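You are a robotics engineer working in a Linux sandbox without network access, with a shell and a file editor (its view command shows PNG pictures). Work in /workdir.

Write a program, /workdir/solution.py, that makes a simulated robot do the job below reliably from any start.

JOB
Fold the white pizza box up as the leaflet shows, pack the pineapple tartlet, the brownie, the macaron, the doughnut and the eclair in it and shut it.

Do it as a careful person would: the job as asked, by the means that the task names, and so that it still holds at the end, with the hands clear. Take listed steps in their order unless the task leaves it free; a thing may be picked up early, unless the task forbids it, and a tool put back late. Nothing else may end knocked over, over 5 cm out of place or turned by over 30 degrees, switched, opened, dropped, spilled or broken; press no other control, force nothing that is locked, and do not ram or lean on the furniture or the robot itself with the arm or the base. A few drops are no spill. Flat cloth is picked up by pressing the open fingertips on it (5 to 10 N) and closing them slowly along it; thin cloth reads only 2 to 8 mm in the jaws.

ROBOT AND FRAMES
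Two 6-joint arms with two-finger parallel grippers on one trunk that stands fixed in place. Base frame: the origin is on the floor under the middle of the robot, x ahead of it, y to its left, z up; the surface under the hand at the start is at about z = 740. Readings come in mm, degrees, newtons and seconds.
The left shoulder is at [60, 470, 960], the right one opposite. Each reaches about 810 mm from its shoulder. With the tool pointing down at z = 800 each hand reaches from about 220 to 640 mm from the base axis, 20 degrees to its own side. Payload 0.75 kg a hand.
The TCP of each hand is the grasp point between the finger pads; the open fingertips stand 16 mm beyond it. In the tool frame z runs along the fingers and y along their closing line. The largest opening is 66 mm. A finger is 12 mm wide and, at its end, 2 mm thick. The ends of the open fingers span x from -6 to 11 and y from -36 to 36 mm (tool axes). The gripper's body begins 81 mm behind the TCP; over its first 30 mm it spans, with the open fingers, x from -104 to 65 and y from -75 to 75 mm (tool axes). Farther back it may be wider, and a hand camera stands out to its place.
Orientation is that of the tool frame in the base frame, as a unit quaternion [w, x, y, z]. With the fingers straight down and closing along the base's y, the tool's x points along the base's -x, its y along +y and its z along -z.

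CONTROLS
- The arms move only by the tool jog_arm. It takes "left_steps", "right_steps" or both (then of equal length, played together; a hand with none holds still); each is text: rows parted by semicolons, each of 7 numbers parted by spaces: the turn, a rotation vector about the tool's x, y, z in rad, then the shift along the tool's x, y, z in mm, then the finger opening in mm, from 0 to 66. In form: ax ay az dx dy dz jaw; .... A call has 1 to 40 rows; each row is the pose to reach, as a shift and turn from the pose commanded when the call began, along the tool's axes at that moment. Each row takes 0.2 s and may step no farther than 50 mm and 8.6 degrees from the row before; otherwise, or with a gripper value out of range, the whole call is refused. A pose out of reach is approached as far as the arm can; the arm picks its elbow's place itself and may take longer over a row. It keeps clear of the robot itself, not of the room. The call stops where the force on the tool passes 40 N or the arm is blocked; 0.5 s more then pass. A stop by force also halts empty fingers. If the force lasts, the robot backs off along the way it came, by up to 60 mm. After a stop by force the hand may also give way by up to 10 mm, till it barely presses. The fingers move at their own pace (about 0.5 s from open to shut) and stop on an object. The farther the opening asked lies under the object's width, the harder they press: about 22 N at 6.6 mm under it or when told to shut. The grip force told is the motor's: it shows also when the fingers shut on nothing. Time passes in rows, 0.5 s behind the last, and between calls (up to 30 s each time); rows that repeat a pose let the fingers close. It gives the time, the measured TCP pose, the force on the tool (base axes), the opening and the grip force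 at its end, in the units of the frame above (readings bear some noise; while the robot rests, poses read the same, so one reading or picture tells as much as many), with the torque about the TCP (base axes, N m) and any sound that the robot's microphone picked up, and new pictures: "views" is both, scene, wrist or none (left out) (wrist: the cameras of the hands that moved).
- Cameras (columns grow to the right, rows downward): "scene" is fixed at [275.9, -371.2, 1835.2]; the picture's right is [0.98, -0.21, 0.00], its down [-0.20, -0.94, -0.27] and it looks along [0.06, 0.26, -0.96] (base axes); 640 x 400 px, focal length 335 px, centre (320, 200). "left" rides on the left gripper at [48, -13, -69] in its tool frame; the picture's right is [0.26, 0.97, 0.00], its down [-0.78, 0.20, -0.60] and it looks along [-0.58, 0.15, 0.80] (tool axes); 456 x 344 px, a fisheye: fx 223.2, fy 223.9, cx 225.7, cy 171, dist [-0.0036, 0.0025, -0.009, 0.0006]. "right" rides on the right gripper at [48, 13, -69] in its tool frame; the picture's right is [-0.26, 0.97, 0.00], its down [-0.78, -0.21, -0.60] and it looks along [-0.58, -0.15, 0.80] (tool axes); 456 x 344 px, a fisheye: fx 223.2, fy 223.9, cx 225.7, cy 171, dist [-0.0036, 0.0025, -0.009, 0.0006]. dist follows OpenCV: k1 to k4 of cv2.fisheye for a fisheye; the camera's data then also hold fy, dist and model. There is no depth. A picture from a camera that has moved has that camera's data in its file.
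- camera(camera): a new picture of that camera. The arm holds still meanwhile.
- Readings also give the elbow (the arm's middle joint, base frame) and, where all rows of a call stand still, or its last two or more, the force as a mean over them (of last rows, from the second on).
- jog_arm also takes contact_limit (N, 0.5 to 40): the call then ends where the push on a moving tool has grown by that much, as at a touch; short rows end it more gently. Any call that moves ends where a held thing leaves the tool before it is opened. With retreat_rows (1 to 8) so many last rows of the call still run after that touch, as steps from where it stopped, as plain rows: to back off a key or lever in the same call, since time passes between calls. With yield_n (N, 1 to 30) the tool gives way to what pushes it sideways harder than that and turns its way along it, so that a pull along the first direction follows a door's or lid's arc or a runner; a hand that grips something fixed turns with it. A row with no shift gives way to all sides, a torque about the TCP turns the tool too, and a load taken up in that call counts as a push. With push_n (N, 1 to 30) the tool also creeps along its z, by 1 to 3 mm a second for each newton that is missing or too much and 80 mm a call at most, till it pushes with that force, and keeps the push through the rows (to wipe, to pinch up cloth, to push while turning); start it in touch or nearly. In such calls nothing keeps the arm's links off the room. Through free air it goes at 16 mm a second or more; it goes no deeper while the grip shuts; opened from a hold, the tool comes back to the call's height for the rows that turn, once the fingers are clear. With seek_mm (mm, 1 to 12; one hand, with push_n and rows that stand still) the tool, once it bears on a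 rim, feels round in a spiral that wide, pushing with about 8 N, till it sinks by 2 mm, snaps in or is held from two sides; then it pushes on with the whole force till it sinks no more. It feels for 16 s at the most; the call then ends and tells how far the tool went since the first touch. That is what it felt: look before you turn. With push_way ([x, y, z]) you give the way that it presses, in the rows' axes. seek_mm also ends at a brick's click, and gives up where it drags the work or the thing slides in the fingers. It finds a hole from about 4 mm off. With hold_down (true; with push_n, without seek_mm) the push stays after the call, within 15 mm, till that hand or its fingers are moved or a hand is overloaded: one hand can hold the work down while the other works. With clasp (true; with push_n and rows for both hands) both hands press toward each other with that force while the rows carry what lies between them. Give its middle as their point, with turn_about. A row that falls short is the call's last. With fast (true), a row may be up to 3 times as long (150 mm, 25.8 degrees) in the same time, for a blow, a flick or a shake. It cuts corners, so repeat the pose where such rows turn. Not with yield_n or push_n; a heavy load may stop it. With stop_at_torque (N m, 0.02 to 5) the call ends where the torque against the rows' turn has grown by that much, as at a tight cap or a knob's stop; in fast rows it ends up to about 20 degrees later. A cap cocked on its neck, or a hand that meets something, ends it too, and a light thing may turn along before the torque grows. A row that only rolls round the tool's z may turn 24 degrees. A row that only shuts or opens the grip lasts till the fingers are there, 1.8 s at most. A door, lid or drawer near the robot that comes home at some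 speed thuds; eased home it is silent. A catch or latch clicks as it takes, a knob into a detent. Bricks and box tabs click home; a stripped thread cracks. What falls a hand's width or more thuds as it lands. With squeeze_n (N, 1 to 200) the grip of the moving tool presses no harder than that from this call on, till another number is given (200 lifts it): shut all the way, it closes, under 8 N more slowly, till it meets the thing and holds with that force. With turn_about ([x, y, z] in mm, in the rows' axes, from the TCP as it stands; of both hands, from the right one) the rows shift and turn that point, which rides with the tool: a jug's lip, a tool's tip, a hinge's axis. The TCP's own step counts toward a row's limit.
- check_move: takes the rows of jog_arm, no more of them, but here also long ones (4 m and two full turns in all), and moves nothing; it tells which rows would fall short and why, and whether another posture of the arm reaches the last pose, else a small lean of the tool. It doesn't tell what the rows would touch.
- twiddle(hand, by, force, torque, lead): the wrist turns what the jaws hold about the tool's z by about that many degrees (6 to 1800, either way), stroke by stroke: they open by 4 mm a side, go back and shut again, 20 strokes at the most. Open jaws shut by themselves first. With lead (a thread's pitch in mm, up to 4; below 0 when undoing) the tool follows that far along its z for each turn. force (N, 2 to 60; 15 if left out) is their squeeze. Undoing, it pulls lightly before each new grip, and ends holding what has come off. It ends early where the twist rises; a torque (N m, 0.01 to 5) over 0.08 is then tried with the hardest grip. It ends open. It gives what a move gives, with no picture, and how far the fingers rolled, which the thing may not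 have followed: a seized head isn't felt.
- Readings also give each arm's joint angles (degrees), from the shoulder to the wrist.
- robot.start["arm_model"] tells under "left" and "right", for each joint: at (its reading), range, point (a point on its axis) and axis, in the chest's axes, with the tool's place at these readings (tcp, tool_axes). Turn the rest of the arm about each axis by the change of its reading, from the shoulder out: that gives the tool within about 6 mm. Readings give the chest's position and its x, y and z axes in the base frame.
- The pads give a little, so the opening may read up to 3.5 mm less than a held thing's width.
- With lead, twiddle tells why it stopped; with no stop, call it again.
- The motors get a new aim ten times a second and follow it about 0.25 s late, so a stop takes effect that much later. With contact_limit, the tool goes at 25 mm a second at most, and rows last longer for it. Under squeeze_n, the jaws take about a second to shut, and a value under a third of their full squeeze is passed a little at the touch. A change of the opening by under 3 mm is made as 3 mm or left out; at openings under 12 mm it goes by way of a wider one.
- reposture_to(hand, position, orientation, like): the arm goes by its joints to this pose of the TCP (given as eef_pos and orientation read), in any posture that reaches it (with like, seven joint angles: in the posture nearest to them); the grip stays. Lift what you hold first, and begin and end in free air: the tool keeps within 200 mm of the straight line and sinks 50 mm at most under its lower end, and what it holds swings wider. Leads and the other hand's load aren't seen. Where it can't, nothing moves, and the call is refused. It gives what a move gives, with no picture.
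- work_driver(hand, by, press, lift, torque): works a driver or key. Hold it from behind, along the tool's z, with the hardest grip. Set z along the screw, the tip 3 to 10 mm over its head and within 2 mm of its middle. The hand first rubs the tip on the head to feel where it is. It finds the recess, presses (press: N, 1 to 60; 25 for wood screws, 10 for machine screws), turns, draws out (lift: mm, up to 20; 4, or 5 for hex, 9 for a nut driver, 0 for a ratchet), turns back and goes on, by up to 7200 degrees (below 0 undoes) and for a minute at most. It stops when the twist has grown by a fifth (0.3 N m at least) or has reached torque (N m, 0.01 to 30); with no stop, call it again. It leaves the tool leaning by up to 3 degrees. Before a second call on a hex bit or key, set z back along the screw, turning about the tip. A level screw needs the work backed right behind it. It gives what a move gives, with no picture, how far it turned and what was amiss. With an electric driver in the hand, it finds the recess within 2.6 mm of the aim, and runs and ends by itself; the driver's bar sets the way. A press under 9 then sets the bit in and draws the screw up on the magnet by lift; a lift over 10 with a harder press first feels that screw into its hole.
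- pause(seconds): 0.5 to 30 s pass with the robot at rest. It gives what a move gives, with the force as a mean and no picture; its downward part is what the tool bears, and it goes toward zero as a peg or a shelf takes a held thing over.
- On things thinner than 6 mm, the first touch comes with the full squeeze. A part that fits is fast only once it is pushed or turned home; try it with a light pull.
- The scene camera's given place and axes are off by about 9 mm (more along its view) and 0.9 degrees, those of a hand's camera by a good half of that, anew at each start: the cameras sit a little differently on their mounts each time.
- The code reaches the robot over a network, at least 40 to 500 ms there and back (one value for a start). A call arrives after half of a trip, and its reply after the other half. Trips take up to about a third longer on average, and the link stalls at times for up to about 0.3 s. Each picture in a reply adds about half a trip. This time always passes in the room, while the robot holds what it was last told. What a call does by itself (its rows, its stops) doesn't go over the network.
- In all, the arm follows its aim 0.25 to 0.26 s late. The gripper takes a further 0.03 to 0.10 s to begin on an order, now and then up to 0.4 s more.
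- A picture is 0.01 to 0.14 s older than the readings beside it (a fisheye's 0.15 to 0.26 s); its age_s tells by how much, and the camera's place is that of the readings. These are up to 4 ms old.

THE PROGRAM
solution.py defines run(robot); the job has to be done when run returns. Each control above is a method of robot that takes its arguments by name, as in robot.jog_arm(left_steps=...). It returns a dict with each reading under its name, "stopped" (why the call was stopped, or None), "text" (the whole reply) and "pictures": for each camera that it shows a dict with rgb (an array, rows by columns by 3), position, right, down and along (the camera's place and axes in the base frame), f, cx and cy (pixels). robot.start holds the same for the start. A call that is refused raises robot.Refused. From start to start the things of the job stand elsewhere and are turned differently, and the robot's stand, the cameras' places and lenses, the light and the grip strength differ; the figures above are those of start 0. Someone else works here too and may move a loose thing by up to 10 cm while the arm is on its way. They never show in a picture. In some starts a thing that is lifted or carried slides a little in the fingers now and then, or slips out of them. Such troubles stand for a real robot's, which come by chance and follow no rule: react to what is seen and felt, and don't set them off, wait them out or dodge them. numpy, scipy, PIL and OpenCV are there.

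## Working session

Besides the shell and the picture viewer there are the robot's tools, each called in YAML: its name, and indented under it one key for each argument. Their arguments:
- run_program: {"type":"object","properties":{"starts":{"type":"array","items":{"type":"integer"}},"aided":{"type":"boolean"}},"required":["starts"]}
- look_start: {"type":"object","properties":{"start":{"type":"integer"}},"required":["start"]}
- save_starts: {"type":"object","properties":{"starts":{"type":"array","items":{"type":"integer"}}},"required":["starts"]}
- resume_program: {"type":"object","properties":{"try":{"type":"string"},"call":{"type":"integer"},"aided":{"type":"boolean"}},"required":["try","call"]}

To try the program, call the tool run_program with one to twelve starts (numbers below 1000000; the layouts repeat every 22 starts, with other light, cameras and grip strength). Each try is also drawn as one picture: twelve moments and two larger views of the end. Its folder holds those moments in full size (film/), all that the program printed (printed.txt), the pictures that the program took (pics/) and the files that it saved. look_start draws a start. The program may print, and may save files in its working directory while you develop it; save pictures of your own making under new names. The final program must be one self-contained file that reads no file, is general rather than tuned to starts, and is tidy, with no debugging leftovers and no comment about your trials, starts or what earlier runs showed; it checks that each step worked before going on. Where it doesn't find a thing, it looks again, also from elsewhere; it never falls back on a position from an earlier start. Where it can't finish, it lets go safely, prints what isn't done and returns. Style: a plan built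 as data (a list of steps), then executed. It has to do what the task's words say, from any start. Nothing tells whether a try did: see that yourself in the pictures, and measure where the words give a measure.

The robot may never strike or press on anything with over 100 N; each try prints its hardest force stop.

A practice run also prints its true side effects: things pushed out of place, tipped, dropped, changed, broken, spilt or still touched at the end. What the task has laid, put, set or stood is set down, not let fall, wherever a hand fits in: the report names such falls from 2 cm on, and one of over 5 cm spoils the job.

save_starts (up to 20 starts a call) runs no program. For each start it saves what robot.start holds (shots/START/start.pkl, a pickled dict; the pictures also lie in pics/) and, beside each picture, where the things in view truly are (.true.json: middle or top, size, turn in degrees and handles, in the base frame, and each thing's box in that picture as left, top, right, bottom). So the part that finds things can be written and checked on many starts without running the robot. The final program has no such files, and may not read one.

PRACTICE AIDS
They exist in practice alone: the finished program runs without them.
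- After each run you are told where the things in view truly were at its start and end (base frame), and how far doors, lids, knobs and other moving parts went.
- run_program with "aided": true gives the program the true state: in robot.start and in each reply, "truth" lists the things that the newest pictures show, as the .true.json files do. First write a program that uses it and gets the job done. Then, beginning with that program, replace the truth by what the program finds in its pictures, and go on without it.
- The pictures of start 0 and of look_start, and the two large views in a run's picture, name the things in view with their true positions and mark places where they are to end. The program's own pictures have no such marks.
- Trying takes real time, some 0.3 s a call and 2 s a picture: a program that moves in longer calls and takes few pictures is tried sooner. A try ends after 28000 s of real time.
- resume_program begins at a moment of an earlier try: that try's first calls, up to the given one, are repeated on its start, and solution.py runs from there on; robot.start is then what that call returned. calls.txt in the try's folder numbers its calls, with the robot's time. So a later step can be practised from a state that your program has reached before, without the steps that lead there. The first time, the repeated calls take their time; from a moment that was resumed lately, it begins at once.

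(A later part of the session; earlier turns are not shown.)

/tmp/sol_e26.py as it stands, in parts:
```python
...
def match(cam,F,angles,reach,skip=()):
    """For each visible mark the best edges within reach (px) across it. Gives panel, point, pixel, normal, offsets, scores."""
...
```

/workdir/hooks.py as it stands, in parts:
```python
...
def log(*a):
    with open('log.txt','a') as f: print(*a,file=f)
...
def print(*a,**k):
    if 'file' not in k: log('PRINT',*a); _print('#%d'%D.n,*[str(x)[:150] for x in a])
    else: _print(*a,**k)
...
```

run_program:
  starts: [0,8,9,19]
  aided: true

```text
start 0: the program ran to its end; ended at 938 s after 379 calls; force stops 2, the hardest at 40 N; side effects: none; picture: runs/061_start0/film.png
truly, at the start (base frame, mm): white pizza box middle [472.0, -190.0, 741.0], turned 179.0 degrees; pineapple tartlet middle [375.0, 373.0, 756.0], turned 167.0 degrees; white pizza box inside top [472.0, -192.0, 743.0], turned 179.0 degrees; brownie middle [474.0, 351.0, 755.0], turned 179.0 degrees; macaron middle [351.0, 295.0, 756.0], turned 167.0 degrees; doughnut middle [342.0, 216.0, 754.0], turned 167.0 degrees; eclair middle [446.0, 231.0, 755.0], turned 175.0 degrees; white pizza box right front ear middle [348.0, -55.0, 741.0], turned to -0.0 degrees (shut 90.0, open 0.0); baking tray middle [406.0, 286.0, 746.0], turned 167.0 degrees; white pizza box right side middle [345.0, -188.0, 741.0], turned to 0.0 degrees (shut 90.0, open 0.0); white pizza box front wall middle [475.0, -58.0, 741.0], turned to -0.0 degrees (shut 90.0, open 0.0); white pizza box wall top middle [476.0, -29.0, 741.0], turned to -0.0 degrees (shut 90.0, open 0.0); white pizza box inner wall middle [476.0, -1.0, 741.0], turned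 to 0.0 degrees (shut 90.0, open 0.0); white pizza box right back ear middle [343.0, -319.0, 741.0], turned to 0.0 degrees (shut 90.0, open 0.0); white pizza box left front ear middle [602.0, -60.0, 741.0], turned to -0.0 degrees (shut 90.0, open 0.0); white pizza box back wall middle [470.0, -322.0, 741.0], turned to -0.0 degrees (shut 90.0, open 0.0)
truly, at the end (base frame, mm): white pizza box middle [432.0, 26.0, 741.0], turned -174.0 degrees; pineapple tartlet middle [397.0, -36.0, 755.0], turned 172.0 degrees; white pizza box inside top [432.0, 24.0, 743.0], turned -174.0 degrees; brownie middle [391.0, 27.0, 754.0], turned -174.0 degrees; macaron middle [385.0, 83.0, 755.0], turned 172.0 degrees; doughnut middle [476.0, -20.0, 753.0], turned 170.0 degrees; eclair middle [470.0, 69.0, 754.0], turned -174.0 degrees; white pizza box wall top middle [421.0, 128.0, 792.0], turned to 93.8 degrees (shut 90.0, open 0.0); white pizza box front wall middle [420.0, 132.0, 767.0], turned to 89.5 degrees (shut 90.0, open 0.0); baking tray middle [406.0, 286.0, 746.0], turned 167.0 degrees; white pizza box inner wall middle [421.0, 125.0, 767.0], turned to 85.4 degrees (shut 90.0, open 0.0); white pizza box lid middle [444.0, -84.0, 880.0], turned to 52.6 degrees (shut 90.0, open 0.0); white pizza box right lid wing middle [346.0, -74.0, 878.0], turned to 93.9 degrees (shut 90.0, open 0.0); white pizza box back wall middle [445.0, -96.0, 762.0], turned to 52.9 degrees (shut 90.0, open 0.0); white pizza box right back ear middle [371.0, -84.0, 766.0], turned to 91.3 degrees (shut 90.0, open 0.0); white pizza box left lid wing middle [536.0, -53.0, 878.0], turned to 94.3 degrees (shut 90.0, open 0.0)
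truly, parts that move: white pizza box right front ear turns from 90 (shut) to 0 (open) degrees: -0 at the start, -74.6 to 172 on the way, 89.6 at the end; white pizza box right side turns from 90 (shut) to 0 (open) degrees: 0 at the start, 0 to 159.9 on the way, 91.2 at the end; white pizza box front wall turns from 90 (shut) to 0 (open) degrees: -0 at the start, -0.1 to 90.5 on the way, 89.5 at the end; white pizza box wall top turns from 90 (shut) to 0 (open) degrees: -0 at the start, -0 to 96.9 on the way, 93.8 at the end; white pizza box inner wall turns from 90 (shut) to 0 (open) degrees: 0 at the start, 0 to 99.3 on the way, 85.4 at the end; white pizza box right back ear turns from 90 (shut) to 0 (open) degrees: 0 at the start, -74.5 to 170 on the way, 91.3 at the end; white pizza box left front ear turns from 90 (shut) to 0 (open) degrees: -0 at the start, -74.1 to 170.1 on the way, 89.6 at the end; white pizza box back wall turns from 90 (shut) to 0 (open) degrees: -0 at the start, -0.1 to 90.5 on the way, 52.9 at the end
#225 Trouble with "fold the far wing of the lid": stopped in row 15 (right hand): the force on the tool passed its limit at 40 N (the readings are from aft
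#367 Trouble with "shut the lid": stopped in row 9 (right hand): the force on the tool passed its limit at 40 N (the readings are from after the stop); the
end t936 cpu19 21 steps

start 8: the program ran to its end; ended at 934 s after 363 calls; force stops 1, the hardest at 40 N; side effects: sweets tray was pushed out of place; picture: runs/061_start8/film.png
truly, at the start (base frame, mm): white pizza box middle [409.0, -105.0, 741.0], turned 142.0 degrees; pineapple tartlet middle [312.0, 332.0, 756.0], turned -138.0 degrees; white pizza box inside top [408.0, -106.0, 743.0], turned 142.0 degrees; brownie middle [387.0, 401.0, 755.0], turned -126.0 degrees; macaron middle [362.0, 268.0, 756.0], turned -138.0 degrees; doughnut middle [421.0, 215.0, 754.0], turned -138.0 degrees; eclair middle [469.0, 309.0, 755.0], turned -130.0 degrees; baking tray middle [401.0, 308.0, 746.0], turned -138.0 degrees; white pizza box right side middle [309.0, -26.0, 741.0], turned to 0.0 degrees (shut 90.0, open 0.0); white pizza box right back ear middle [228.0, -129.0, 741.0], turned to 0.0 degrees (shut 90.0, open 0.0); white pizza box right front ear middle [392.0, 78.0, 741.0], turned to 0.0 degrees (shut 90.0, open 0.0); white pizza box back wall middle [327.0, -208.0, 741.0], turned to -0.0 degrees (shut 90.0, open 0.0); white pizza box front wall middle [491.0, -1.0, 741.0], turned to -0.0 degrees (shut 90.0, open 0.0); white pizza box wall top middle [509.0, 22.0, 741.0], turned to -0.0 degrees (shut 90.0, open 0.0); white pizza box right lid wing middle [154.0, -238.0, 741.0], turned to 0.0 degrees (shut 90.0, open 0.0); white pizza box inner wall middle [527.0, 44.0, 741.0], turned to 0.0 degrees (shut 90.0, open 0.0)
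truly, at the end (base frame, mm): white pizza box middle [430.0, 26.0, 741.0], turned -173.0 degrees; pineapple tartlet middle [393.0, -37.0, 755.0], turned -98.0 degrees; white pizza box inside top [430.0, 24.0, 743.0], turned -173.0 degrees; brownie middle [388.0, 26.0, 754.0], turned -84.0 degrees; macaron middle [381.0, 86.0, 755.0], turned -128.0 degrees; doughnut middle [478.0, -20.0, 753.0], turned -123.0 degrees; eclair middle [467.0, 71.0, 754.0], turned -174.0 degrees; white pizza box wall top middle [418.0, 129.0, 792.0], turned to 93.8 degrees (shut 90.0, open 0.0); white pizza box front wall middle [418.0, 132.0, 767.0], turned to 89.5 degrees (shut 90.0, open 0.0); white pizza box lid middle [448.0, -128.0, 874.0], turned to 48.2 degrees (shut 90.0, open 0.0); white pizza box inner wall middle [419.0, 125.0, 767.0], turned to 85.4 degrees (shut 90.0, open 0.0); white pizza box lid flap middle [447.0, -119.0, 988.0], turned to 55.9 degrees (shut 90.0, open 0.0); white pizza box right lid wing middle [351.0, -119.0, 879.0], turned to 93.4 degrees (shut 90.0, open 0.0); white pizza box left lid wing middle [541.0, -97.0, 879.0], turned to 93.5 degrees (shut 90.0, open 0.0); baking tray middle [401.0, 394.0, 746.0], turned -131.0 degrees; white pizza box back wall middle [445.0, -100.0, 757.0], turned to 37.4 degrees (shut 90.0, open 0.0)
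truly, parts that move: white pizza box right side turns from 90 (shut) to 0 (open) degrees: 0 at the start, 0 to 152.3 on the way, 90.1 at the end; white pizza box right back ear turns from 90 (shut) to 0 (open) degrees: 0 at the start, -48.6 to 169.8 on the way, 91.3 at the end; white pizza box right front ear turns from 90 (shut) to 0 (open) degrees: 0 at the start, -48.7 to 170 on the way, 89.6 at the end; white pizza box back wall turns from 90 (shut) to 0 (open) degrees: -0 at the start, -0.1 to 90.5 on the way, 37.4 at the end; white pizza box front wall turns from 90 (shut) to 0 (open) degrees: -0 at the start, -0.2 to 90.5 on the way, 89.5 at the end; white pizza box wall top turns from 90 (shut) to 0 (open) degrees: -0 at the start, -0 to 97.5 on the way, 93.8 at the end; white pizza box right lid wing turns from 90 (shut) to 0 (open) degrees: 0 at the start, 0 to 172 on the way, 93.4 at the end; white pizza box inner wall turns from 90 (shut) to 0 (open) degrees: 0 at the start, 0 to 99.5 on the way, 85.4 at the end
#320 Trouble with "shut the lid": the box has moved
#351 Trouble with "shut the lid": stopped in row 13 (right hand): the force on the tool passed its limit at 40 N (the readings are from after the stop); th
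end t933 cpu17 21 steps

start 9: the program ran to its end; ended at 640 s after 279 calls; force stops 2, the hardest at 40 N; side effects: none; picture: runs/061_start9/film.png
truly, at the start (base frame, mm): white pizza box middle [496.0, -24.0, 741.0], turned -173.0 degrees; pineapple tartlet middle [490.0, 360.0, 756.0], turned 89.0 degrees; white pizza box inside top [496.0, -26.0, 743.0], turned -173.0 degrees; brownie middle [489.0, 258.0, 755.0], turned 101.0 degrees; macaron middle [409.0, 367.0, 756.0], turned 89.0 degrees; doughnut middle [330.0, 359.0, 754.0], turned 89.0 degrees; eclair middle [366.0, 261.0, 755.0], turned 97.0 degrees; white pizza box right side middle [370.0, -41.0, 741.0], turned to 0.0 degrees (shut 90.0, open 0.0); baking tray middle [411.0, 311.0, 746.0], turned 89.0 degrees; white pizza box right front ear middle [353.0, 91.0, 741.0], turned to -0.0 degrees (shut 90.0, open 0.0); white pizza box right back ear middle [387.0, -171.0, 741.0], turned to 0.0 degrees (shut 90.0, open 0.0); white pizza box front wall middle [479.0, 107.0, 741.0], turned to -0.0 degrees (shut 90.0, open 0.0); white pizza box inner wall middle [472.0, 164.0, 741.0], turned to 0.0 degrees (shut 90.0, open 0.0); white pizza box wall top middle [475.0, 135.0, 741.0], turned to -0.0 degrees (shut 90.0, open 0.0); white pizza box back wall middle [513.0, -156.0, 741.0], turned to -0.0 degrees (shut 90.0, open 0.0); white pizza box right lid wing middle [414.0, -300.0, 741.0], turned to 0.0 degrees (shut 90.0, open 0.0)
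truly, at the end (base frame, mm): white pizza box middle [431.0, 9.0, 742.0], turned 175.0 degrees; pineapple tartlet middle [490.0, 360.0, 756.0], turned 89.0 degrees; white pizza box inside top [431.0, 7.0, 743.0], turned 175.0 degrees; brownie middle [489.0, 258.0, 755.0], turned 101.0 degrees; macaron middle [409.0, 367.0, 756.0], turned 89.0 degrees; doughnut middle [330.0, 359.0, 754.0], turned 89.0 degrees; eclair middle [366.0, 261.0, 755.0], turned 97.0 degrees; white pizza box lid middle [408.0, -249.0, 741.0], turned to 0.0 degrees (shut 90.0, open 0.0); white pizza box wall top middle [440.0, 112.0, 793.0], turned to 80.6 degrees (shut 90.0, open 0.0); white pizza box left lid wing middle [518.0, -263.0, 756.0], turned to 47.4 degrees (shut 90.0, open 0.0); white pizza box front wall middle [440.0, 115.0, 767.0], turned to 89.5 degrees (shut 90.0, open 0.0); white pizza box right lid wing middle [313.0, -244.0, 762.0], turned to 93.7 degrees (shut 90.0, open 0.0); baking tray middle [411.0, 311.0, 746.0], turned 89.0 degrees; white pizza box inner wall middle [440.0, 108.0, 769.0], turned to 98.5 degrees (shut 90.0, open 0.0); white pizza box lid flap middle [397.0, -371.0, 742.0], turned to 0.3 degrees (shut 90.0, open 0.0); white pizza box back wall middle [419.0, -123.0, 742.0], turned to -0.0 degrees (shut 90.0, open 0.0)
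truly, parts that move: white pizza box right side turns from 90 (shut) to 0 (open) degrees: 0 at the start, 0 to 159.8 on the way, 91.4 at the end; white pizza box right front ear turns from 90 (shut) to 0 (open) degrees: -0 at the start, -74.4 to 170.4 on the way, 89.6 at the end; white pizza box right back ear turns from 90 (shut) to 0 (open) degrees: 0 at the start, -74.4 to 172 on the way, 91.9 at the end; white pizza box front wall turns from 90 (shut) to 0 (open) degrees: -0 at the start, -0.2 to 89.8 on the way, 89.5 at the end; white pizza box inner wall turns from 90 (shut) to 0 (open) degrees: 0 at the start, 0 to 108.6 on the way, 98.5 at the end; white pizza box wall top turns from 90 (shut) to 0 (open) degrees: -0 at the start, -0 to 97.3 on the way, 80.6 at the end; white pizza box back wall turns from 90 (shut) to 0 (open) degrees: -0 at the start, -0 to 0.2 on the way, -0 at the end; white pizza box right lid wing turns from 90 (shut) to 0 (open) degrees: 0 at the start, 0 to 172 on the way, 93.7 at the end
#47 Trouble with "fold up the far side wall": stopped in row 5 (left hand): the force on the tool passed its limit at 40 N (the readings are from after th
#195 Trouble with "roll the inner wall over until its tabs click": the tabs have not clicked home
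#267 Trouble with "fold the far wing of the lid": stopped in row 15 (right hand): the force on the tool passed its limit at 40 N (the readings are from aft
end t639 cpu11 12 steps

start 19: the program ran to its end; ended at 863 s after 374 calls; force stops 2, the hardest at 45 N; side effects: none; picture: runs/061_start19/film.png
truly, at the start (base frame, mm): white pizza box middle [438.0, -189.0, 741.0], turned -164.0 degrees; pineapple tartlet middle [501.0, 322.0, 756.0], turned 84.0 degrees; white pizza box inside top [439.0, -190.0, 743.0], turned -164.0 degrees; brownie middle [491.0, 220.0, 755.0], turned 96.0 degrees; macaron middle [421.0, 336.0, 756.0], turned 84.0 degrees; doughnut middle [342.0, 335.0, 754.0], turned 84.0 degrees; eclair middle [369.0, 234.0, 755.0], turned 92.0 degrees; baking tray middle [418.0, 280.0, 746.0], turned 84.0 degrees; white pizza box right front ear middle [279.0, -98.0, 741.0], turned to -0.0 degrees (shut 90.0, open 0.0); white pizza box inner wall middle [385.0, -7.0, 741.0], turned to 0.0 degrees (shut 90.0, open 0.0); white pizza box wall top middle [393.0, -34.0, 741.0], turned to -0.0 degrees (shut 90.0, open 0.0); white pizza box front wall middle [401.0, -62.0, 741.0], turned to -0.0 degrees (shut 90.0, open 0.0); white pizza box right side middle [316.0, -225.0, 741.0], turned to 0.0 degrees (shut 90.0, open 0.0); white pizza box left front ear middle [523.0, -26.0, 741.0], turned to -0.0 degrees (shut 90.0, open 0.0); leaflet middle [752.0, 117.0, 873.0], turned -94.0 degrees; white pizza box left side middle [560.0, -153.0, 741.0], turned to 0.0 degrees (shut 90.0, open 0.0)
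truly, at the end (base frame, mm): white pizza box middle [435.0, 29.0, 741.0], turned -173.0 degrees; pineapple tartlet middle [403.0, -37.0, 755.0], turned 97.0 degrees; white pizza box inside top [435.0, 27.0, 743.0], turned -173.0 degrees; brownie middle [395.0, 28.0, 754.0], turned 97.0 degrees; macaron middle [387.0, 86.0, 755.0], turned 110.0 degrees; doughnut middle [483.0, -23.0, 753.0], turned 98.0 degrees; eclair middle [375.0, 330.0, 755.0], turned 102.0 degrees; white pizza box wall top middle [422.0, 131.0, 792.0], turned to 93.5 degrees (shut 90.0, open 0.0); white pizza box front wall middle [421.0, 135.0, 767.0], turned to 89.5 degrees (shut 90.0, open 0.0); white pizza box inner wall middle [422.0, 128.0, 767.0], turned to 85.7 degrees (shut 90.0, open 0.0); baking tray middle [418.0, 280.0, 746.0], turned 84.0 degrees; white pizza box lid middle [448.0, -75.0, 879.0], turned to 54.8 degrees (shut 90.0, open 0.0); white pizza box right lid wing middle [350.0, -67.0, 876.0], turned to 92.6 degrees (shut 90.0, open 0.0); white pizza box back wall middle [450.0, -92.0, 762.0], turned to 53.6 degrees (shut 90.0, open 0.0); white pizza box right back ear middle [376.0, -83.0, 766.0], turned to 90.3 degrees (shut 90.0, open 0.0); white pizza box right side middle [335.0, 16.0, 767.0], turned to 91.3 degrees (shut 90.0, open 0.0)
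truly, parts that move: white pizza box right front ear turns from 90 (shut) to 0 (open) degrees: -0 at the start, -76.3 to 170.2 on the way, 89.6 at the end; white pizza box inner wall turns from 90 (shut) to 0 (open) degrees: 0 at the start, 0 to 100.8 on the way, 85.7 at the end; white pizza box wall top turns from 90 (shut) to 0 (open) degrees: -0 at the start, -0 to 97.5 on the way, 93.5 at the end; white pizza box front wall turns from 90 (shut) to 0 (open) degrees: -0 at the start, -0.2 to 90.4 on the way, 89.5 at the end; white pizza box right side turns from 90 (shut) to 0 (open) degrees: 0 at the start, 0 to 160.4 on the way, 91.3 at the end; white pizza box left front ear turns from 90 (shut) to 0 (open) degrees: -0 at the start, -69.8 to 168.9 on the way, 89.6 at the end; white pizza box left side turns from 90 (shut) to 0 (open) degrees: 0 at the start, 0 to 158.6 on the way, 89.7 at the end; white pizza box right back ear turns from 90 (shut) to 0 (open) degrees: 0 at the start, -76.2 to 169.6 on the way, 90.3 at the end
#323 Trouble with "shut the lid": stopped in row 14 (left hand): the force on the tool passed its limit at 45 N (the readings are from after the stop); the
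#362 Trouble with "shut the lid": stopped in row 9 (right hand): the force on the tool passed its limit at 40 N (the readings are from after the stop); the
end t863 cpu19 21 steps
```

```bash
cd /workdir; cat > lg.py <<'E'
import sys,re,glob
run,st,a,b=sys.argv[1:5]; on=False
for l in open(f'/workdir/runs/{int(run):03d}_start{st}/log.txt'):
    m=re.match(r'#(\d+)|  see (\d+)',l)
    if m: on=int(a)<=int(m[1] or m[2])<=int(b)
    if on and not l.startswith('PRINT'): print(re.sub(r'STOP stopped in (row \d+ \(\w+).*?(\d+ N|left the tool).*',r'STOP \1 \2',l.rstrip())[:200])
E
python lg.py 61 0 318 379; grep -c CORRECT runs/061_start*/log.txt
```

```text
#318 t794 pack:1625 |l -76,205,82 off 1,1,0 w66/66 F 9,-7,-4
#320 t796 pack:1629 |l -75,206,38 off 2,1,-2 w66/66 F 3,0,4
#321 t798 pack:1631 |l -78,204,12 off 1,0,0 w66/66 F 2,-1,6
#322 t801 pack:1632 |l -80,205,10 off -1,1,-2 w48/56 F -3,4,3
#323 t806 pack:1639 |l 39,-49,8 off -1,0,1 w48/56 F 6,-7,5
#324 t810 pack:1641 |l 39,-49,79 off -1,0,2 w65/65 F 1,-1,-7
  see 325 l 90 0.72 m57 [416.5  12.4  -0.9] err [0.5 0.4 0.1] 0.0s
== STEP pack the eclair at call 325
#326 t814 pack:1625 |l 27,220,82 off 1,0,0 w46/46 F 12,-6,-4
#328 t816 pack:1629 |l 28,220,41 off 1,0,1 w46/46 F 2,-1,5
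#329 t818 pack:1631 |l 27,221,13 off 1,1,1 w46/46 F 2,0,5
#330 t821 pack:1632 |l 24,221,11 off -2,1,-1 w26/28 F -7,3,4
#331 t826 pack:1639 |l 42,40,11 off 0,0,2 w26/28 F 0,2,8
#332 t829 pack:1641 |l 42,39,82 off 0,-1,3 w37/37 F 10,-8,-5
  see 333 l 78 0.75 m50 [416.4  12.7  -0.9] err [0.4 0.7 0.1] 0.0s
== STEP shut the lid at call 333
#334 t833 hold:1071 |l 0,103,125 off 0,0,1 w64/66 F 11,-10,-3
  see 336 l+r 199 0.67 m110 [416.7  12.1  -1. ] err [ 0.7  0.1 -0. ] 0.3s
#337 t838 hold:1074 |l 0,104,53 off 0,1,-1 w0/0 F 2,-2,19
#338 t845 push_lid:1508 |r 0,-337,88 off 0,-1,0 w0/0 F 0,-1,4
#339 t850 push_lid:1511 |r 1,-39,145 off 1,-1,2 w0/0 F -8,-9,4 back=90 lid=35
#340 t852 release:1051 |l 2,103,56 off 2,0,2 w0/0 F 0,0,-6
#341 t854 swing_lid_over:1547 |l 0,170,149 off 0,0,-1 w45/45 F 1,-1,-6
#342 t856 swing_lid_over:1548 |r 1,-37,93 off 1,2,4 w0/0 F 2,1,6 lid=60
#343 t859 shut_lid:1558 |l 0,49,130 off 0,0,2 w45/46 F 14,-17,0 lid=63
#344 t862 shut_lid:1559 |r -1,-111,39 off -1,1,1 w0/0 F -7,-7,5
#345 t866 shut_lid:1562 |l 1,64,89 off 1,1,2 w26/27 F 2,1,6 P416,9,-1 back=87 lid=82 lip=116
#346 t870 shut_lid:1565 |l 1,67,57 off 1,-1,3 w46/46 F -5,5,10 back=90 lid=88 lip=12
#347 t873 shut_lid:1566 |l 0,127,165 off 0,-1,1 w46/46 F 11,-10,-2 P417,19,-1 back=75 lid=57 lip=39 backEarF=89
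#348 t874 shut_lid:1567 |r 0,-150,37 off 0,2,-1 w0/0 F 7,5,-8 P417,25,-1 back=52 lid=52
#349 t878 park:1063 |l -25,215,135 off 0,0,0 w64/66 F 8,-7,-2
#350 t883 park:1063 |r 3,-279,136 off 0,1,1 w66/66 F 1,-1,-7
  see 352 l+r 68 0.60 m24 [416.2  21.5  -1.4] err [-0.8 -3.5 -0.4] back=56~2(52) lid=30~3(52) 0.7s
   CORRECT lid 30 51.6
== FAILED shut the lid
== STEP shut the lid at call 352
#353 t888 slide_formed:1152 |l -1,104,87 off -1,1,0 w64/66 F -8,9,2
  see 355 l+r 42 0.68 m16 [416.   26.2  -0.6] err [-1.   1.2  0.4] 0.3s
#356 t892 slide_formed:1155 |l -1,103,18 off -1,0,1 w32/32 F 1,-1,4
#357 t894 slide_formed:1156 |l -1,104,16 off -1,1,-1 w9/10 F -4,4,7 P417,26,-1 top=82
#358 t896 slide_formed:1159 |l -1,104,17 off -1,1,0 w9/10 F -7,11,3 P416,11,-1
#359 t899 slide_formed:1160 |l -1,103,87 off -1,0,0 w66/66 F 0,-1,-6
  see 361 l+r 40 0.68 m16 [415.8  12.1  -0.5] err [-0.2  1.1  0.5] 0.3s
#362 t902 hold:1071 |l 1,103,124 off 1,0,0 w66/66 F 12,-9,-2
  see 364 l+r 54 0.64 m22 [416.2  11.3  -0.4] err [0.2 0.3 0.6] 0.3s
#365 t907 hold:1074 |l -1,103,53 off -1,0,-1 w0/0 F 6,-3,19 top=84 inner=95
#366 t913 push_lid:1508 |r 0,-114,184 off 0,-1,0 w0/0 F -9,-6,2 top=87 inner=92
#367 t915 push_lid:1511 |r 24,-51,147 off 24,-17,40 w0/0 F 5,3,-1 P433,25,6 top=94 inner=85 back=62 lid=61 STOP row 9 (right 40 N
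#368 t918 release:1051 |l -1,99,57 off -1,-4,3 w0/0 F -3,2,-3
#369 t920 let_go:1088 |l -4,120,102 off -3,-1,-6 w0/0 F 7,-5,-5 backEarN=93
#370 t922 let_go:1088 |r 15,-91,181 off -4,2,-2 w0/0 F 10,8,-3 P432,26,6 back=53 lid=53
#371 t926 park:1063 |l -24,214,131 off -1,-2,-4 w66/66 F 9,-7,-4
#372 t927 sync:930
#373 t928 park:1063 |l -24,216,134 off -1,0,-1 w66/66 F 2,-1,4
#374 t934 park:1063 |r -2,-280,135 off -3,0,0 w66/66 F 2,1,5 backEarN=91
#375 t935 sync:930
#376 t936 park:1063 |r -1,-280,136 off -1,-1,1 w66/66 F -1,-1,3
  see 379 l+r+s 160 0.69 m75 [430.7  24.2   6. ] err [-1.3 -1.8  0. ] top=84~2(94) inner=97~2(85) 1.8s
   CORRECT top 84 93.8
   CORRECT inner 97 85.4
== FAILED shut the lid
runs/061_start0/log.txt:3
runs/061_start19/log.txt:7
runs/061_start8/log.txt:8
runs/061_start9/log.txt:4
```

```bash
cd /workdir; grep -B1 CORRECT runs/061_start*/log.txt | cut -c15-170 | grep -v '^$' | head -70
```

```text
0/log.txt-  see 352 l+r 68 0.60 m24 [416.2  21.5  -1.4] err [-0.8 -3.5 -0.4] back=56~2(52) lid=30~3(52) 0.7s
0/log.txt:   CORRECT lid 30 51.6
0/log.txt-  see 379 l+r+s 160 0.69 m75 [430.7  24.2   6. ] err [-1.3 -1.8  0. ] top=84~2(94) inner=97~2(85) 1.8s
0/log.txt:   CORRECT top 84 93.8
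0/log.txt:   CORRECT inner 97 85.4
19/log.txt-  see 334 l+r+s None [415.   12.9  -0.8] err ? top=82~2(95) back=35~15(86) lid=18~16(82) lip=71~0(88) 2.5s
19/log.txt:   CORRECT lip 71 88.4
19/log.txt:   CORRECT top 82 95.0
19/log.txt:   CORRECT lid 18 81.9
19/log.txt:   CORRECT back 35 86.5
19/log.txt-  see 347 l+r 94 0.65 m45 [417.7  21.2  -1.6] err [-4.3 -2.8 -1.6] back=57~2(52) lid=39~3(54) 0.7s
19/log.txt:   CORRECT lid 39 53.6
19/log.txt-  see 350 l+r 43 0.74 m23 [418.4  24.6  -0.8] err [-3.6  0.6 -0.8] inner=96~2(84) lid=49~2(54) 0.0s
19/log.txt:   CORRECT inner 96 84.3
19/log.txt-  see 359 l+r 58 0.68 m27 [415.1  11.8  -0.8] err [-2.9  0.8 -0.8] top=98~2(93) lid=49~1(53) lip=75~9(41) 0.3s
19/log.txt:   CORRECT lip 75 41.3
8/log.txt-  see 94 l+r 140 0.81 m100 [411.7 -86.8  -0.1] err [4.7 4.2 0.9] frontEarN=-37~6(-24) 0.2s
8/log.txt:   CORRECT frontEarN -37 -23.6
8/log.txt-  see 301 l+r 71 0.64 m28 [419.9  18.7  -3.6] err [ 3.9 -1.3 -0.6] back=55~2(52) lid=30~3(52) 0.8s
8/log.txt:   CORRECT lid 30 51.7
8/log.txt-  see 304 l+r 59 0.71 m26 [420.8  19.8  -3.5] err [ 4.8 -0.2 -0.5] lip=75~9(39) 0.1s
8/log.txt:   CORRECT lip 75 39.2
8/log.txt-  see 320 l+r 130 0.65 m63 [434.5 129.2  -3. ] err [4.5 1.2 1. ] top=82~2(90) inner=95~2(89) lid=28~2(45) lip=75~9(56) 0.7s
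8/log.txt:   CORRECT lid 28 45.1
8/log.txt:   CORRECT lip 75 56.2
8/log.txt-  see 327 l+r+s 210 0.74 m126 [433.3 128.8  -3.3] err [3.3 0.8 0.7] top=82~2(90) inner=95~2(89) lid=36~1(45) 0.2s
8/log.txt:   CORRECT lid 36 45.1
8/log.txt-  see 363 l+r+s 235 0.76 m146 [434.1  28.8   6.3] err [ 4.1  2.8 -0.7] top=82~2(94) inner=95~2(85) lip=52~2(56) 0.9s
8/log.txt:   CORRECT top 82 93.8
8/log.txt:   CORRECT inner 95 85.4
9/log.txt-  see 171 l 36 0.75 m25 [415.4 -88.1   0.4] err [-10.6   0.9  -0.6] frontEarF=90~1(76) 0.0s
9/log.txt:   CORRECT frontEarF 90 75.7
9/log.txt-  see 182 l 68 0.71 m35 [417.9 -86.9   1.2] err [-8.1  2.1  0.2] sideF=90~1(84) frontEarF=74~1(90) 0.1s
9/log.txt:   CORRECT frontEarF 74 89.8
9/log.txt-  see 195 l 92 0.80 m70 [413.6 -86.3   1.7] err [-9.4  0.7 -0.3] top=35~9(55) inner=35~9(44) 0.1s
9/log.txt:   CORRECT top 35 54.9
9/log.txt:   CORRECT inner 35 44.5
```

```bash
cd /workdir; echo 8; python lg.py 61 8 283 298; python lg.py 61 8 305 320;  echo 19; python lg.py 61 19 300 325; grep -E "^#|lip|shut" runs/058_start10/printed.txt | cut -c1-190 | tail -24; cat src/e26.py | cut -c1-250
```

```text
8
#283 t742 hold:1071 |l -1,104,126 off -1,1,2 w64/66 F 12,-10,-2
  see 285 l+r 182 0.75 m123 [419.9  10.4  -3.3] err [ 5.9  2.4 -0.3] 0.1s
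#286 t747 hold:1074 |l -1,104,53 off -1,1,-1 w0/0 F 10,-5,19
#287 t754 push_lid:1508 |r 1,-336,86 off 1,0,-1 w0/0 F 3,-1,5
#288 t759 push_lid:1511 |r 1,-39,146 off 1,-1,3 w0/0 F -10,-9,3 lid=35
#289 t761 release:1051 |l 2,102,58 off 2,-1,5 w0/0 F 1,2,-5
#290 t763 swing_lid_over:1547 |l -3,168,152 off -3,-2,2 w45/45 F 0,-1,-7 P414,9,-3 back=90
#291 t765 swing_lid_over:1548 |r 1,-38,93 off 1,1,4 w0/0 F 2,3,6 P415,9,-3 lid=59
#292 t768 shut_lid:1558 |l -1,47,130 off -1,-2,2 w45/46 F 13,-15,-1 lid=63
#293 t772 shut_lid:1559 |r -1,-113,39 off -1,-1,1 w0/0 F -9,-7,6
#294 t775 shut_lid:1562 |l 0,63,88 off 0,0,1 w26/27 F 2,2,5 P415,4,-4 back=87 lid=83 lip=114 backEarN=89
#295 t779 shut_lid:1565 |l -1,66,57 off -1,-2,3 w46/46 F -3,1,10 P415,5,-4 back=90 lip=12
#296 t782 shut_lid:1566 |l -1,127,166 off -1,-1,2 w46/46 F 12,-10,-1 P416,16,-3 back=73 lid=57 lip=39 wingN=94
#297 t783 shut_lid:1567 |r 2,-150,41 off 2,1,3 w0/0 F 10,6,-9 P416,20,-3 back=52 lid=52
#298 t787 park:1063 |l -39,214,136 off -1,-1,1 w65/66 F 11,-7,-1
#305 t803 hold:1074 |l -2,103,51 off -2,0,-2 w0/0 F 3,-4,16 P416,21,-3 top=85 inner=94
#306 t808 push_lid:1508 |r -2,-111,183 off -2,0,-2 w0/0 F -10,-8,0 top=87 inner=92
#307 t811 push_lid:1511 |r 5,-31,121 off 5,2,12 w0/0 F -5,-8,11 P424,69,-3 top=90 inner=89 back=61 lid=62
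#308 t813 release:1051 |l 2,103,58 off 2,0,4 w0/0 F 3,-3,-5
#309 t815 swing_lid_over:1547 |l -2,170,151 off -2,0,1 w44/45 F -1,0,-6 backEarN=99 backEarF=97
#310 t817 swing_lid_over:1548 |r 4,-37,103 off 4,2,13 w0/0 F 4,-1,12 P425,75,-3 backEarN=93 backEarF=92
#311 t820 shut_lid:1558 |l 2,47,136 off 2,-2,8 w44/46 F 14,-13,2 P430,128,-4 back=21 lid=74 lip=86 backEarN=91
#312 t824 shut_lid:1559 |r 0,-113,38 off 0,-2,0 w0/0 F -10,-8,5
#313 t827 shut_lid:1562 |l -2,59,92 off -2,-4,4 w27/27 F 1,-1,7 back=34 lid=78 lip=106
#314 t831 shut_lid:1565 |l -4,71,45 off -4,3,-8 w46/46 F 0,-2,3 back=28 lid=45
#315 t834 shut_lid:1566 |l 0,126,165 off 0,-2,1 w46/46 F 12,-10,-1
#316 t835 shut_lid:1567 |r 2,-152,40 off 2,-1,2 w0/0 F 10,5,-8
#317 t839 park:1063 |l -38,204,135 off 0,-1,0 w66/66 F 11,-7,0
#318 t844 park:1063 |r 11,-290,133 off 0,-2,-2 w66/66 F -2,0,-8 lip=56
  see 320 l+r 130 0.65 m63 [434.5 129.2  -3. ] err [4.5 1.2 1. ] top=82~2(90) inner=95~2(89) lid=28~2(45) lip=75~9(56) 0.7s
   CORRECT lid 28 45.1
   CORRECT lip 75 56.2
19
#300 t698 pack:1639 |l 40,-50,12 off 0,-1,4 w49/56 F 2,-3,6
#301 t701 pack:1641 |l 40,-48,85 off 0,1,7 w64/65 F 20,-21,-2
  see 302 l 90 0.72 m56 [414.8  13.5  -0.8] err [-3.2  1.5  0.2] 0.0s
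== STEP pack the eclair at call 302
#303 t706 pack:1625 |l -49,220,84 off 1,-1,2 w46/46 F 8,-8,-3
#305 t707 pack:1629 |l -53,224,40 off -2,3,0 w46/46 F -1,0,4
#306 t709 pack:1631 |l -48,220,12 off 1,1,0 w46/46 F -7,6,5
#307 t714 pack:1632 |l -47,219,12 off 2,0,0 w0/28 F -4,3,3
#308 t720 pack:1639 |l 42,41,9 off 0,1,0 w0/28 F 0,0,2
#309 t722 pack:1641 |l 41,40,82 off -1,0,2 w37/37 F -1,1,-7
  see 310 l 86 0.75 m57 [415.   13.1  -0.8] err [-3.   1.1  0.2] 0.0s
== STEP shut the lid at call 310
#311 t726 hold:1071 |l 0,103,125 off 0,0,2 w64/66 F 11,-10,-2
  see 313 l+r 189 0.74 m122 [415.   12.9  -0.8] err [-3.   0.9  0.2] 0.1s
#314 t730 hold:1074 |l 1,104,54 off 1,1,0 w0/0 F 6,-3,19
#315 t737 push_lid:1508 |r 0,-338,84 off 0,-1,-1 w0/0 F 2,-1,5
#316 t741 push_lid:1511 |r 2,-39,145 off 2,0,2 w0/0 F -8,-7,4 lid=36
#317 t743 release:1051 |l 3,104,56 off 3,1,2 w0/0 F -1,2,-8
#318 t745 swing_lid_over:1547 |l -1,168,150 off -1,-2,0 w45/45 F -1,-1,-7 back=90
#319 t747 swing_lid_over:1548 |r 0,-38,91 off 0,0,2 w0/0 F 0,0,6 lid=61
#320 t750 shut_lid:1558 |l 1,49,132 off 1,-1,4 w45/46 F 14,-16,0 lid=62
#321 t753 shut_lid:1559 |r 1,-112,38 off 1,-1,0 w0/0 F -7,-6,5
#322 t756 shut_lid:1562 |l 1,62,89 off 1,0,2 w28/27 F 4,1,5 P418,8,-1 back=86 lid=82 lip=108
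#323 t760 shut_lid:1565 |l 4,60,88 off 4,-8,35 w46/46 F 3,-2,4 P421,8,-1 top=95 inner=84 lip=88 STOP row 14 (left 45 N
#324 t761 let_go:1088 |l 1,65,140 off -1,0,-3 w46/46 F -3,0,-6 |r 1,-111,36 off 1,1,-2 w0/0 F 0,-2,4 P420,11,0
#325 t763 let_go:1088 |r 0,-152,69 off -1,0,-4 w0/0 F 9,5,-7
top t664 |l -1,102,54 off -1,-1,0 w0/0 g25 F 2,-3,17 P412,19,-3 lid=4 lip=70 wingN=91 wingF=94 top=83
35 t670 |r 1,-37,147 off 1,1,3 w0/0 g25 F -9,-8,4 P412,19,-3 back=90 lid=36 lip=70 wingN=91 wingF=94
62 t675 |r 0,-39,93 off 0,0,4 w0/0 g26 F 2,2,6 P412,20,-3 back=90 lid=59 lip=70 wingN=91 wingF=94
astride t677 |l -2,47,131 off -2,-2,3 w45/46 g0 F 13,-16,0 P413,20,-3 back=90 lid=62 lip=70 wingN=91 wingF=94
stop t681 |r 0,-113,39 off 0,-2,1 w0/0 g27 F -8,-7,6 P413,20,-3 back=90 lid=62 lip=70 wingN=91 wingF=94
(69, 95, 2) t683 |l 0,51,129 off 0,0,4 w36/36 g0 F 11,-9,0 |r 0,-113,39 off 0,-1,1 w0/0 g26 F -7,-6,5 P413,16,-3 back=88 lid=68 lip=83 wingN=91 wingF=94
(72, 124, 3) t684 |l 1,56,120 off 1,2,3 w24/26 g1 F 11,-5,-1 |r 1,-114,38 off 1,-2,0 w0/0 g25 F -7,-8,5 P413,16,-3 back=87 lid=71 lip=114 wingN=91 wingF=94
(82, 122, 3) t685 |l 0,64,88 off 0,1,1 w28/27 g1 F 2,1,5 |r 1,-114,38 off 1,-2,0 w0/0 g25 F -7,-7,5 P413,16,-3 back=87 lid=82 lip=110 wingN=91 wingF=94
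in t687 |l -1,65,89 off -1,2,2 w46/46 g0 F -11,11,2 P413,17,-3 back=87 lid=81 lip=92 wingN=91 wingF=94
pressed t690 |l -2,71,48 off -2,3,-6 w46/46 g1 F 2,-3,5 P413,17,-3 back=89 lid=93 lip=87 wingN=91 wingF=94
up t693 |l 0,69,86 off 0,1,2 w46/46 g0 F -1,1,-7 P413,17,-3 back=89 lid=93 lip=87 wingN=91 wingF=94
def run(robot):
    rig=resumed(robot,57,224); W=rig.world; N=('back','lid','lip','wingN','wingF')
    top=Way(rig.at(0,103,54),rig.axes@aimed(-90,22,-90),0); hold(rig,'left',top,15); tell(rig,'top','l',N+('top',))
    rig.move(right=[shut_way(rig,22,0,off=8)]+[shut_way(rig,*x) for x in ((35,0),(45,4),(60,8),(75,10),(90,15),(92,25),(92,35))]); tell(rig,35,'r',N)
    rig.move(left=[top,top.plus([0,25,15]),Way(rig.at(0,170,150),rig.axes@aimed(-90,20,-90),45)])
    rig.move(right=[shut_way(rig,91,x,speed=60) for x in (45,55,62)]); tell(rig,62,'r',N)
    W.expect(3,back=90,lid=62); w=corner_way(rig,60,50,90)
    rig.move(left=[w.plus([0,25,35]),w.plus([0,0,10]),w.but(speed=50),corner_way(rig,68,50,speed=50)],views='wrist'); tell(rig,'astride','l',N)
    stop=Way(rig.at(0,-111.5,38),rig.axes@aimed(90,48,90),0)
    rig.move(right=[shut_way(rig,91,62,off=12),stop.plus(rig.axes@[0,-10,70]),stop.plus(rig.axes@[0,-22,10]),stop.but(speed=30,rest=2)],views='wrist'); tell(rig,'stop','r',N)
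    push=lambda f:rig.axes@[0,-f,0]
    for part in (((68,70,0),(69,95,2)),((70,112,3),(72,124,3)),((78,124,3),(82,122,3))):
        rig.move(left=[corner_way(rig,a,b,speed=40,force=push(f)) for a,b,f in part]); tell(rig,part[-1],'lr',N)
    w=rig.arm['left'].way().but(force=(0,0,0)); flat=w.but(R=rig.axes@aimed(-90,3,-90),jaw=46)
    rig.move(left=[w.but(jaw=46,R=rig.axes@aimed(-90,25,-90)),flat]); tell(rig,'in','l',N)
    press=flat.but(at=rig.at(0,68,53.8),speed=40)
    rig.move(left=[press,press.but(force=(0,0,-6),rest=3)]); tell(rig,'pressed','l',N)
    rig.move(left=[press,press.plus([0,0,30],rest=3)]); tell(rig,'up','l',N)
    rig.move(left=[press.plus([0,20,60]),Way(rig.at(0,160,130),rig.axes@aimed(-90,25,-90),66,rest=2)],right=[stop.plus(rig.axes@[0,-30,0]),stop.plus(rig.axes@[0,-60,120])],views='both'); tell(rig,'end','',N)
    rig.got(robot.pause(seconds=20)); rig.move(left=rig.arm['left'].way(),views='both'); tell(rig,'later','',N)
```

```bash
cd /workdir; echo 0; python lg.py 61 0 212 226; echo 9; python lg.py 61 9 256 268;  python lg.py 61 9 37 47; python lg.py 61 9 164 212
```

```text
0
  see 212 r 62 0.72 m39 [413.4  16.3   2. ] err [-0.6  3.3 -0. ] 0.0s
#213 t523 stroke:1237 |r 88,-295,3 off 0,0,0 w65/65 F 10,5,23
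#214 t525 stroke:1238 |r 89,-295,3 off 1,0,0 w50/52 F 14,2,5
#215 t530 stroke:1241 |r 94,-296,5 off 6,-1,2 w0/49 F 2,2,4 P414,12,1 wingF=3
#216 t534 stroke:1243 |r 89,-294,29 off 0,1,1 w65/66 F -16,-6,1 P414,13,1
  see 217 r 61 0.70 m36 [413.7  14.6   1.2] err [-0.3  1.6  0.2] 0.0s
#218 t538 stroke:1237 |r 89,-294,3 off 1,1,0 w64/65 F 4,3,23
#219 t539 stroke:1238 |r 89,-296,3 off 1,-1,0 w49/52 F 12,2,6 P415,12,1
#220 t543 stroke:1241 |r 86,-301,4 off -2,-6,0 w39/48 F 12,-1,18 P418,11,-2 wingF=50
#221 t547 stroke:1243 |r 90,-295,33 off 1,0,2 w65/66 F -16,-7,2 wingF=20
  see 222 r 60 0.69 m34 [417.3  13.1  -2. ] err [-0.7  2.1 -0. ] 0.1s
#223 t552 stroke:1237 |r 93,-295,3 off 1,0,0 w58/58 F 7,3,22
#224 t553 stroke:1238 |r 111,-296,12 off 19,-1,10 w20/45 F 21,4,12 P419,11,-2 wingF=38
#225 t557 stroke:1241 |r 94,-298,21 off 2,-3,17 w16/19 F -7,-2,6 P420,9,-4 wingF=85 STOP row 15 (right 40 N
#226 t560 release:1051 |l 6,-126,10 off 3,-1,6 w0/0 F 3,-4,-4 P422,10,-3 wingF=89
9
#256 t590 stroke:1238 |r 88,-297,3 off 0,-2,0 w49/52 F 14,2,7 P426,11,1
#257 t595 stroke:1241 |r 92,-296,5 off 4,-1,1 w0/48 F -3,-1,4 wingF=3
#258 t599 stroke:1243 |r 89,-295,30 off 0,0,2 w64/66 F -15,-5,2
  see 259 r 61 0.75 m36 [415.2  11.5   0.9] err [-10.8   0.5  -0.1] 0.0s
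#260 t602 stroke:1237 |r 88,-294,3 off 0,1,0 w64/65 F 6,4,21
#261 t604 stroke:1238 |r 89,-295,3 off 1,0,0 w50/52 F 17,4,5
#262 t608 stroke:1241 |r 86,-301,4 off -2,-6,0 w40/49 F 10,-2,18 P430,9,-2 wingF=50
#263 t612 stroke:1243 |r 89,-296,32 off 0,-1,0 w65/66 F -15,-5,2 wingF=21
  see 264 r 57 0.72 m34 [417.9  11.1  -1.9] err [-12.1   2.1   0.1] 0.0s
#265 t616 stroke:1237 |r 92,-296,3 off 0,-1,0 w57/58 F -4,-1,22
#266 t617 stroke:1238 |r 110,-296,12 off 18,-1,9 w21/45 F 14,1,11 wingF=38
#267 t621 stroke:1241 |r 92,-300,18 off 0,-5,14 w19/20 F -7,-2,8 P432,7,-4 wingF=83 STOP row 15 (right 40 N
#268 t624 release:1051 |l -2,-125,6 off -2,-1,2 w0/0 F -5,7,-3 P433,8,-4 wingF=85
#37 t59 hold:1074 |l -1,88,1 off -1,4,-3 w0/0 F 6,-6,19
#38 t63 approach:1222 |r 95,-60,33 off 1,0,5 w66/66 F 2,1,5
  see 39 r 61 0.83 m51 [413.1 -88.    0.6] err [-8.9  1.   0.6] 0.0s
#40 t66 stroke:1237 |r 94,-61,3 off 1,-1,0 w65/66 F 14,8,23
#41 t68 stroke:1238 |r 95,-62,3 off 2,-2,1 w56/59 F 23,10,6
#42 t73 stroke:1241 |r 96,-66,4 off 3,-6,1 w47/55 F 16,1,4 P417,-89,-2 sideF=30
#43 t77 stroke:1243 |r 93,-61,30 off 0,-1,2 w66/66 F -18,-10,3 sideF=9
  see 44 r 60 0.81 m46 [407.9 -88.7  -1.4] err [-9.1  0.3  0.6] 0.0s
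#45 t80 stroke:1237 |r 93,-62,3 off 1,-2,0 w66/66 F 4,3,22
#46 t82 stroke:1238 |r 99,-62,3 off 7,-2,1 w50/59 F 6,0,7 P416,-89,-2
#47 t84 stroke:1241 |r 102,-63,10 off 10,-3,6 w37/49 F -13,-7,4 P408,-87,-5 sideF=11 STOP row 5 (left 40 N
#164 t361 fold_ear:1369 |l 149,126,75 off -2,0,0 w58/60 F -5,3,3
  see 165 l 65 0.68 m38 [416.1 -88.3   1.2] err [-9.9  0.7  0.2] 0.2s
#166 t369 fold_ear:1377 |l 95,65,24 off 1,3,1 w16/14 F -15,12,5 frontEarF=170
#167 t372 fold_ear:1378 |l 59,119,85 off -1,0,3 w50/50 F 10,-8,-6 frontEarF=90
  see 168 l 84 0.73 m58 [416.5 -87.4   0.6] err [-9.5  1.6 -0.4] 0.2s
== STEP straighten the far side wall at call 168
#169 t374 lean_wall:1345 |l 106,63,76 off -2,1,-1 w40/40 F -23,17,1
#170 t377 lean_wall:1346 |l 99,65,84 off -2,3,-1 w40/40 F -2,1,-8 sideF=91 frontEarF=76
  see 171 l 36 0.75 m25 [415.4 -88.1   0.4] err [-10.6   0.9  -0.6] frontEarF=90~1(76) 0.0s
   CORRECT frontEarF 90 75.7
== STEP fold up the front wall at call 171
#172 t382 approach:1222 |l 22,157,30 off 0,1,2 w64/66 F 2,-2,3
  see 173 l 18 0.80 m15 [415.9 -87.1   1. ] err [-10.1   1.9  -0. ] 0.0s
#174 t386 stroke:1237 |l 21,158,2 off -1,2,0 w64/66 F 6,-7,22
#175 t388 stroke:1238 |l 21,160,2 off -1,5,-1 w52/57 F -8,14,22
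#176 t392 stroke:1241 |l 20,159,2 off -2,3,-2 w51/51 F -9,26,20 top=12 inner=22
#177 t397 stroke:1243 |l 22,155,30 off 0,-1,2 w66/66 F 10,-12,-6 top=1 inner=5
  see 178 l 18 0.82 m17 [418.2 -86.9   1.2] err [-7.8  2.1  0.2] 0.0s
#179 t401 raise_front:1402 |l 2,215,1 off 2,4,3 w34/34 F -14,13,17
#180 t406 raise_front:1404 |l 0,99,83 off 0,3,0 w34/34 F -12,14,2 front=89 top=6 inner=12 frontEarF=90
#181 t408 raise_front:1405 |l 0,197,88 off 0,1,0 w34/34 F 12,-9,-5 front=42 top=1 inner=8 sideF=84
  see 182 l 68 0.71 m35 [417.9 -86.9   1.2] err [-8.1  2.1  0.2] sideF=90~1(84) frontEarF=74~1(90) 0.1s
   CORRECT frontEarF 74 89.8
== STEP roll the inner wall over until its tabs click at call 182
#183 t412 roll_front:1429 |l 0,178,63 off 0,2,0 w52/52 F -9,6,5
#184 t418 roll_front:1430 |l 3,80,31 off 3,3,1 w31/30 F -11,13,7 front=88 top=97 inner=41 frontEarN=90 sideF=90
#185 t420 tuck_front:1446 |l 2,110,18 off 2,-1,3 w45/44 F 4,-6,6 inner=37
#186 t422 tuck_front:1447 |l 0,109,15 off 0,0,0 w21/15 F 13,-19,-4 P425,-88,1 inner=64
#187 t425 tuck_front:1450 |l -1,110,17 off -1,0,2 w21/20 F 10,-16,-3 P423,-87,1 top=93 inner=68
#188 t428 tuck_front:1450 |l 0,110,18 off 0,0,3 w22/20 F 10,-14,-1 P423,-87,2
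#189 t431 tuck_front:1450 |l 0,111,19 off 0,1,4 w21/20 F 10,-18,-5 top=90 inner=70
#190 t434 tuck_front:1450 |l 0,111,19 off 0,1,4 w22/20 F 10,-15,0 P422,-87,2
#191 t437 tuck_front:1450 |l 1,111,20 off 1,1,5 w22/20 F 10,-15,0 top=88
#192 t441 tuck_front:1450 |l 2,110,19 off 2,0,4 w18/20 F 10,-14,-3 P423,-87,2 top=86 inner=78
#193 t442 tuck_front:1455 |l 1,117,74 off 1,-1,2 w30/30 F -1,3,-6 front=51 top=55 inner=44
#194 t446 park:1063 |l -22,214,136 off -1,0,1 w66/66 F 12,-13,-1
  see 195 l 92 0.80 m70 [413.6 -86.3   1.7] err [-9.4  0.7 -0.3] top=35~9(55) inner=35~9(44) 0.1s
   CORRECT top 35 54.9
   CORRECT inner 35 44.5
#196 t449 let_go:1088 |l -18,220,189 off -1,2,-2 w66/66 F -1,1,-7
#197 t451 release:1051 |r 2,-41,6 off 1,2,2 w0/0 F -1,-1,-6 P424,-87,2
#198 t453 let_go:1088 |r 1,-62,57 off -1,1,1 w0/0 F 9,7,-6
#199 t455 park:1063 |l -18,215,133 off -2,1,-2 w66/66 F 3,-1,5
#200 t459 park:1063 |r -11,-282,133 off -1,0,-2 w66/66 F 11,3,-4
  see 203 l+r+s 400 0.82 m312 [413.2 -85.9   2. ] err [-10.8   1.1   0. ] 0.1s
== FAILED roll the inner wall over until its tabs click
== STEP roll the inner wall over until its tabs click at call 203
#204 t464 hold:1071 |r -1,-43,73 off -1,-1,-1 w66/66 F -1,-2,4
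  see 206 l+r 164 0.78 m119 [414.2 -85.2   1.7] err [-9.8  1.8 -0.3] 0.0s
#207 t469 hold:1074 |r 0,-42,3 off 0,0,-1 w0/0 F 8,6,19
#208 t475 roll_front:1429 |l -1,112,67 off -1,2,-1 w51/52 F -9,8,6 P423,-87,2
#209 t479 roll_front:1430 |l -1,82,24 off -1,5,-6 w28/30 F 1,-2,1 front=87 top=71 inner=80 sideF=92 STOP row 15 (left left the tool
#210 t480 roll_front:1430 |l -1,82,23 off -1,5,-7 w28/30 F -7,8,4 |r -1,-42,3 off -1,0,-1 w0/0 F 0,3,22 top=73 inner=78
#211 t482 tuck_front:1446 |l 1,111,13 off 1,0,-2 w44/44 F 4,-6,4 front=85 top=70 inner=66
#212 t484 tuck_front:1447 |l -1,109,10 off -1,0,-5 w17/15 F 14,-21,-2 front=89 top=78 inner=91
```

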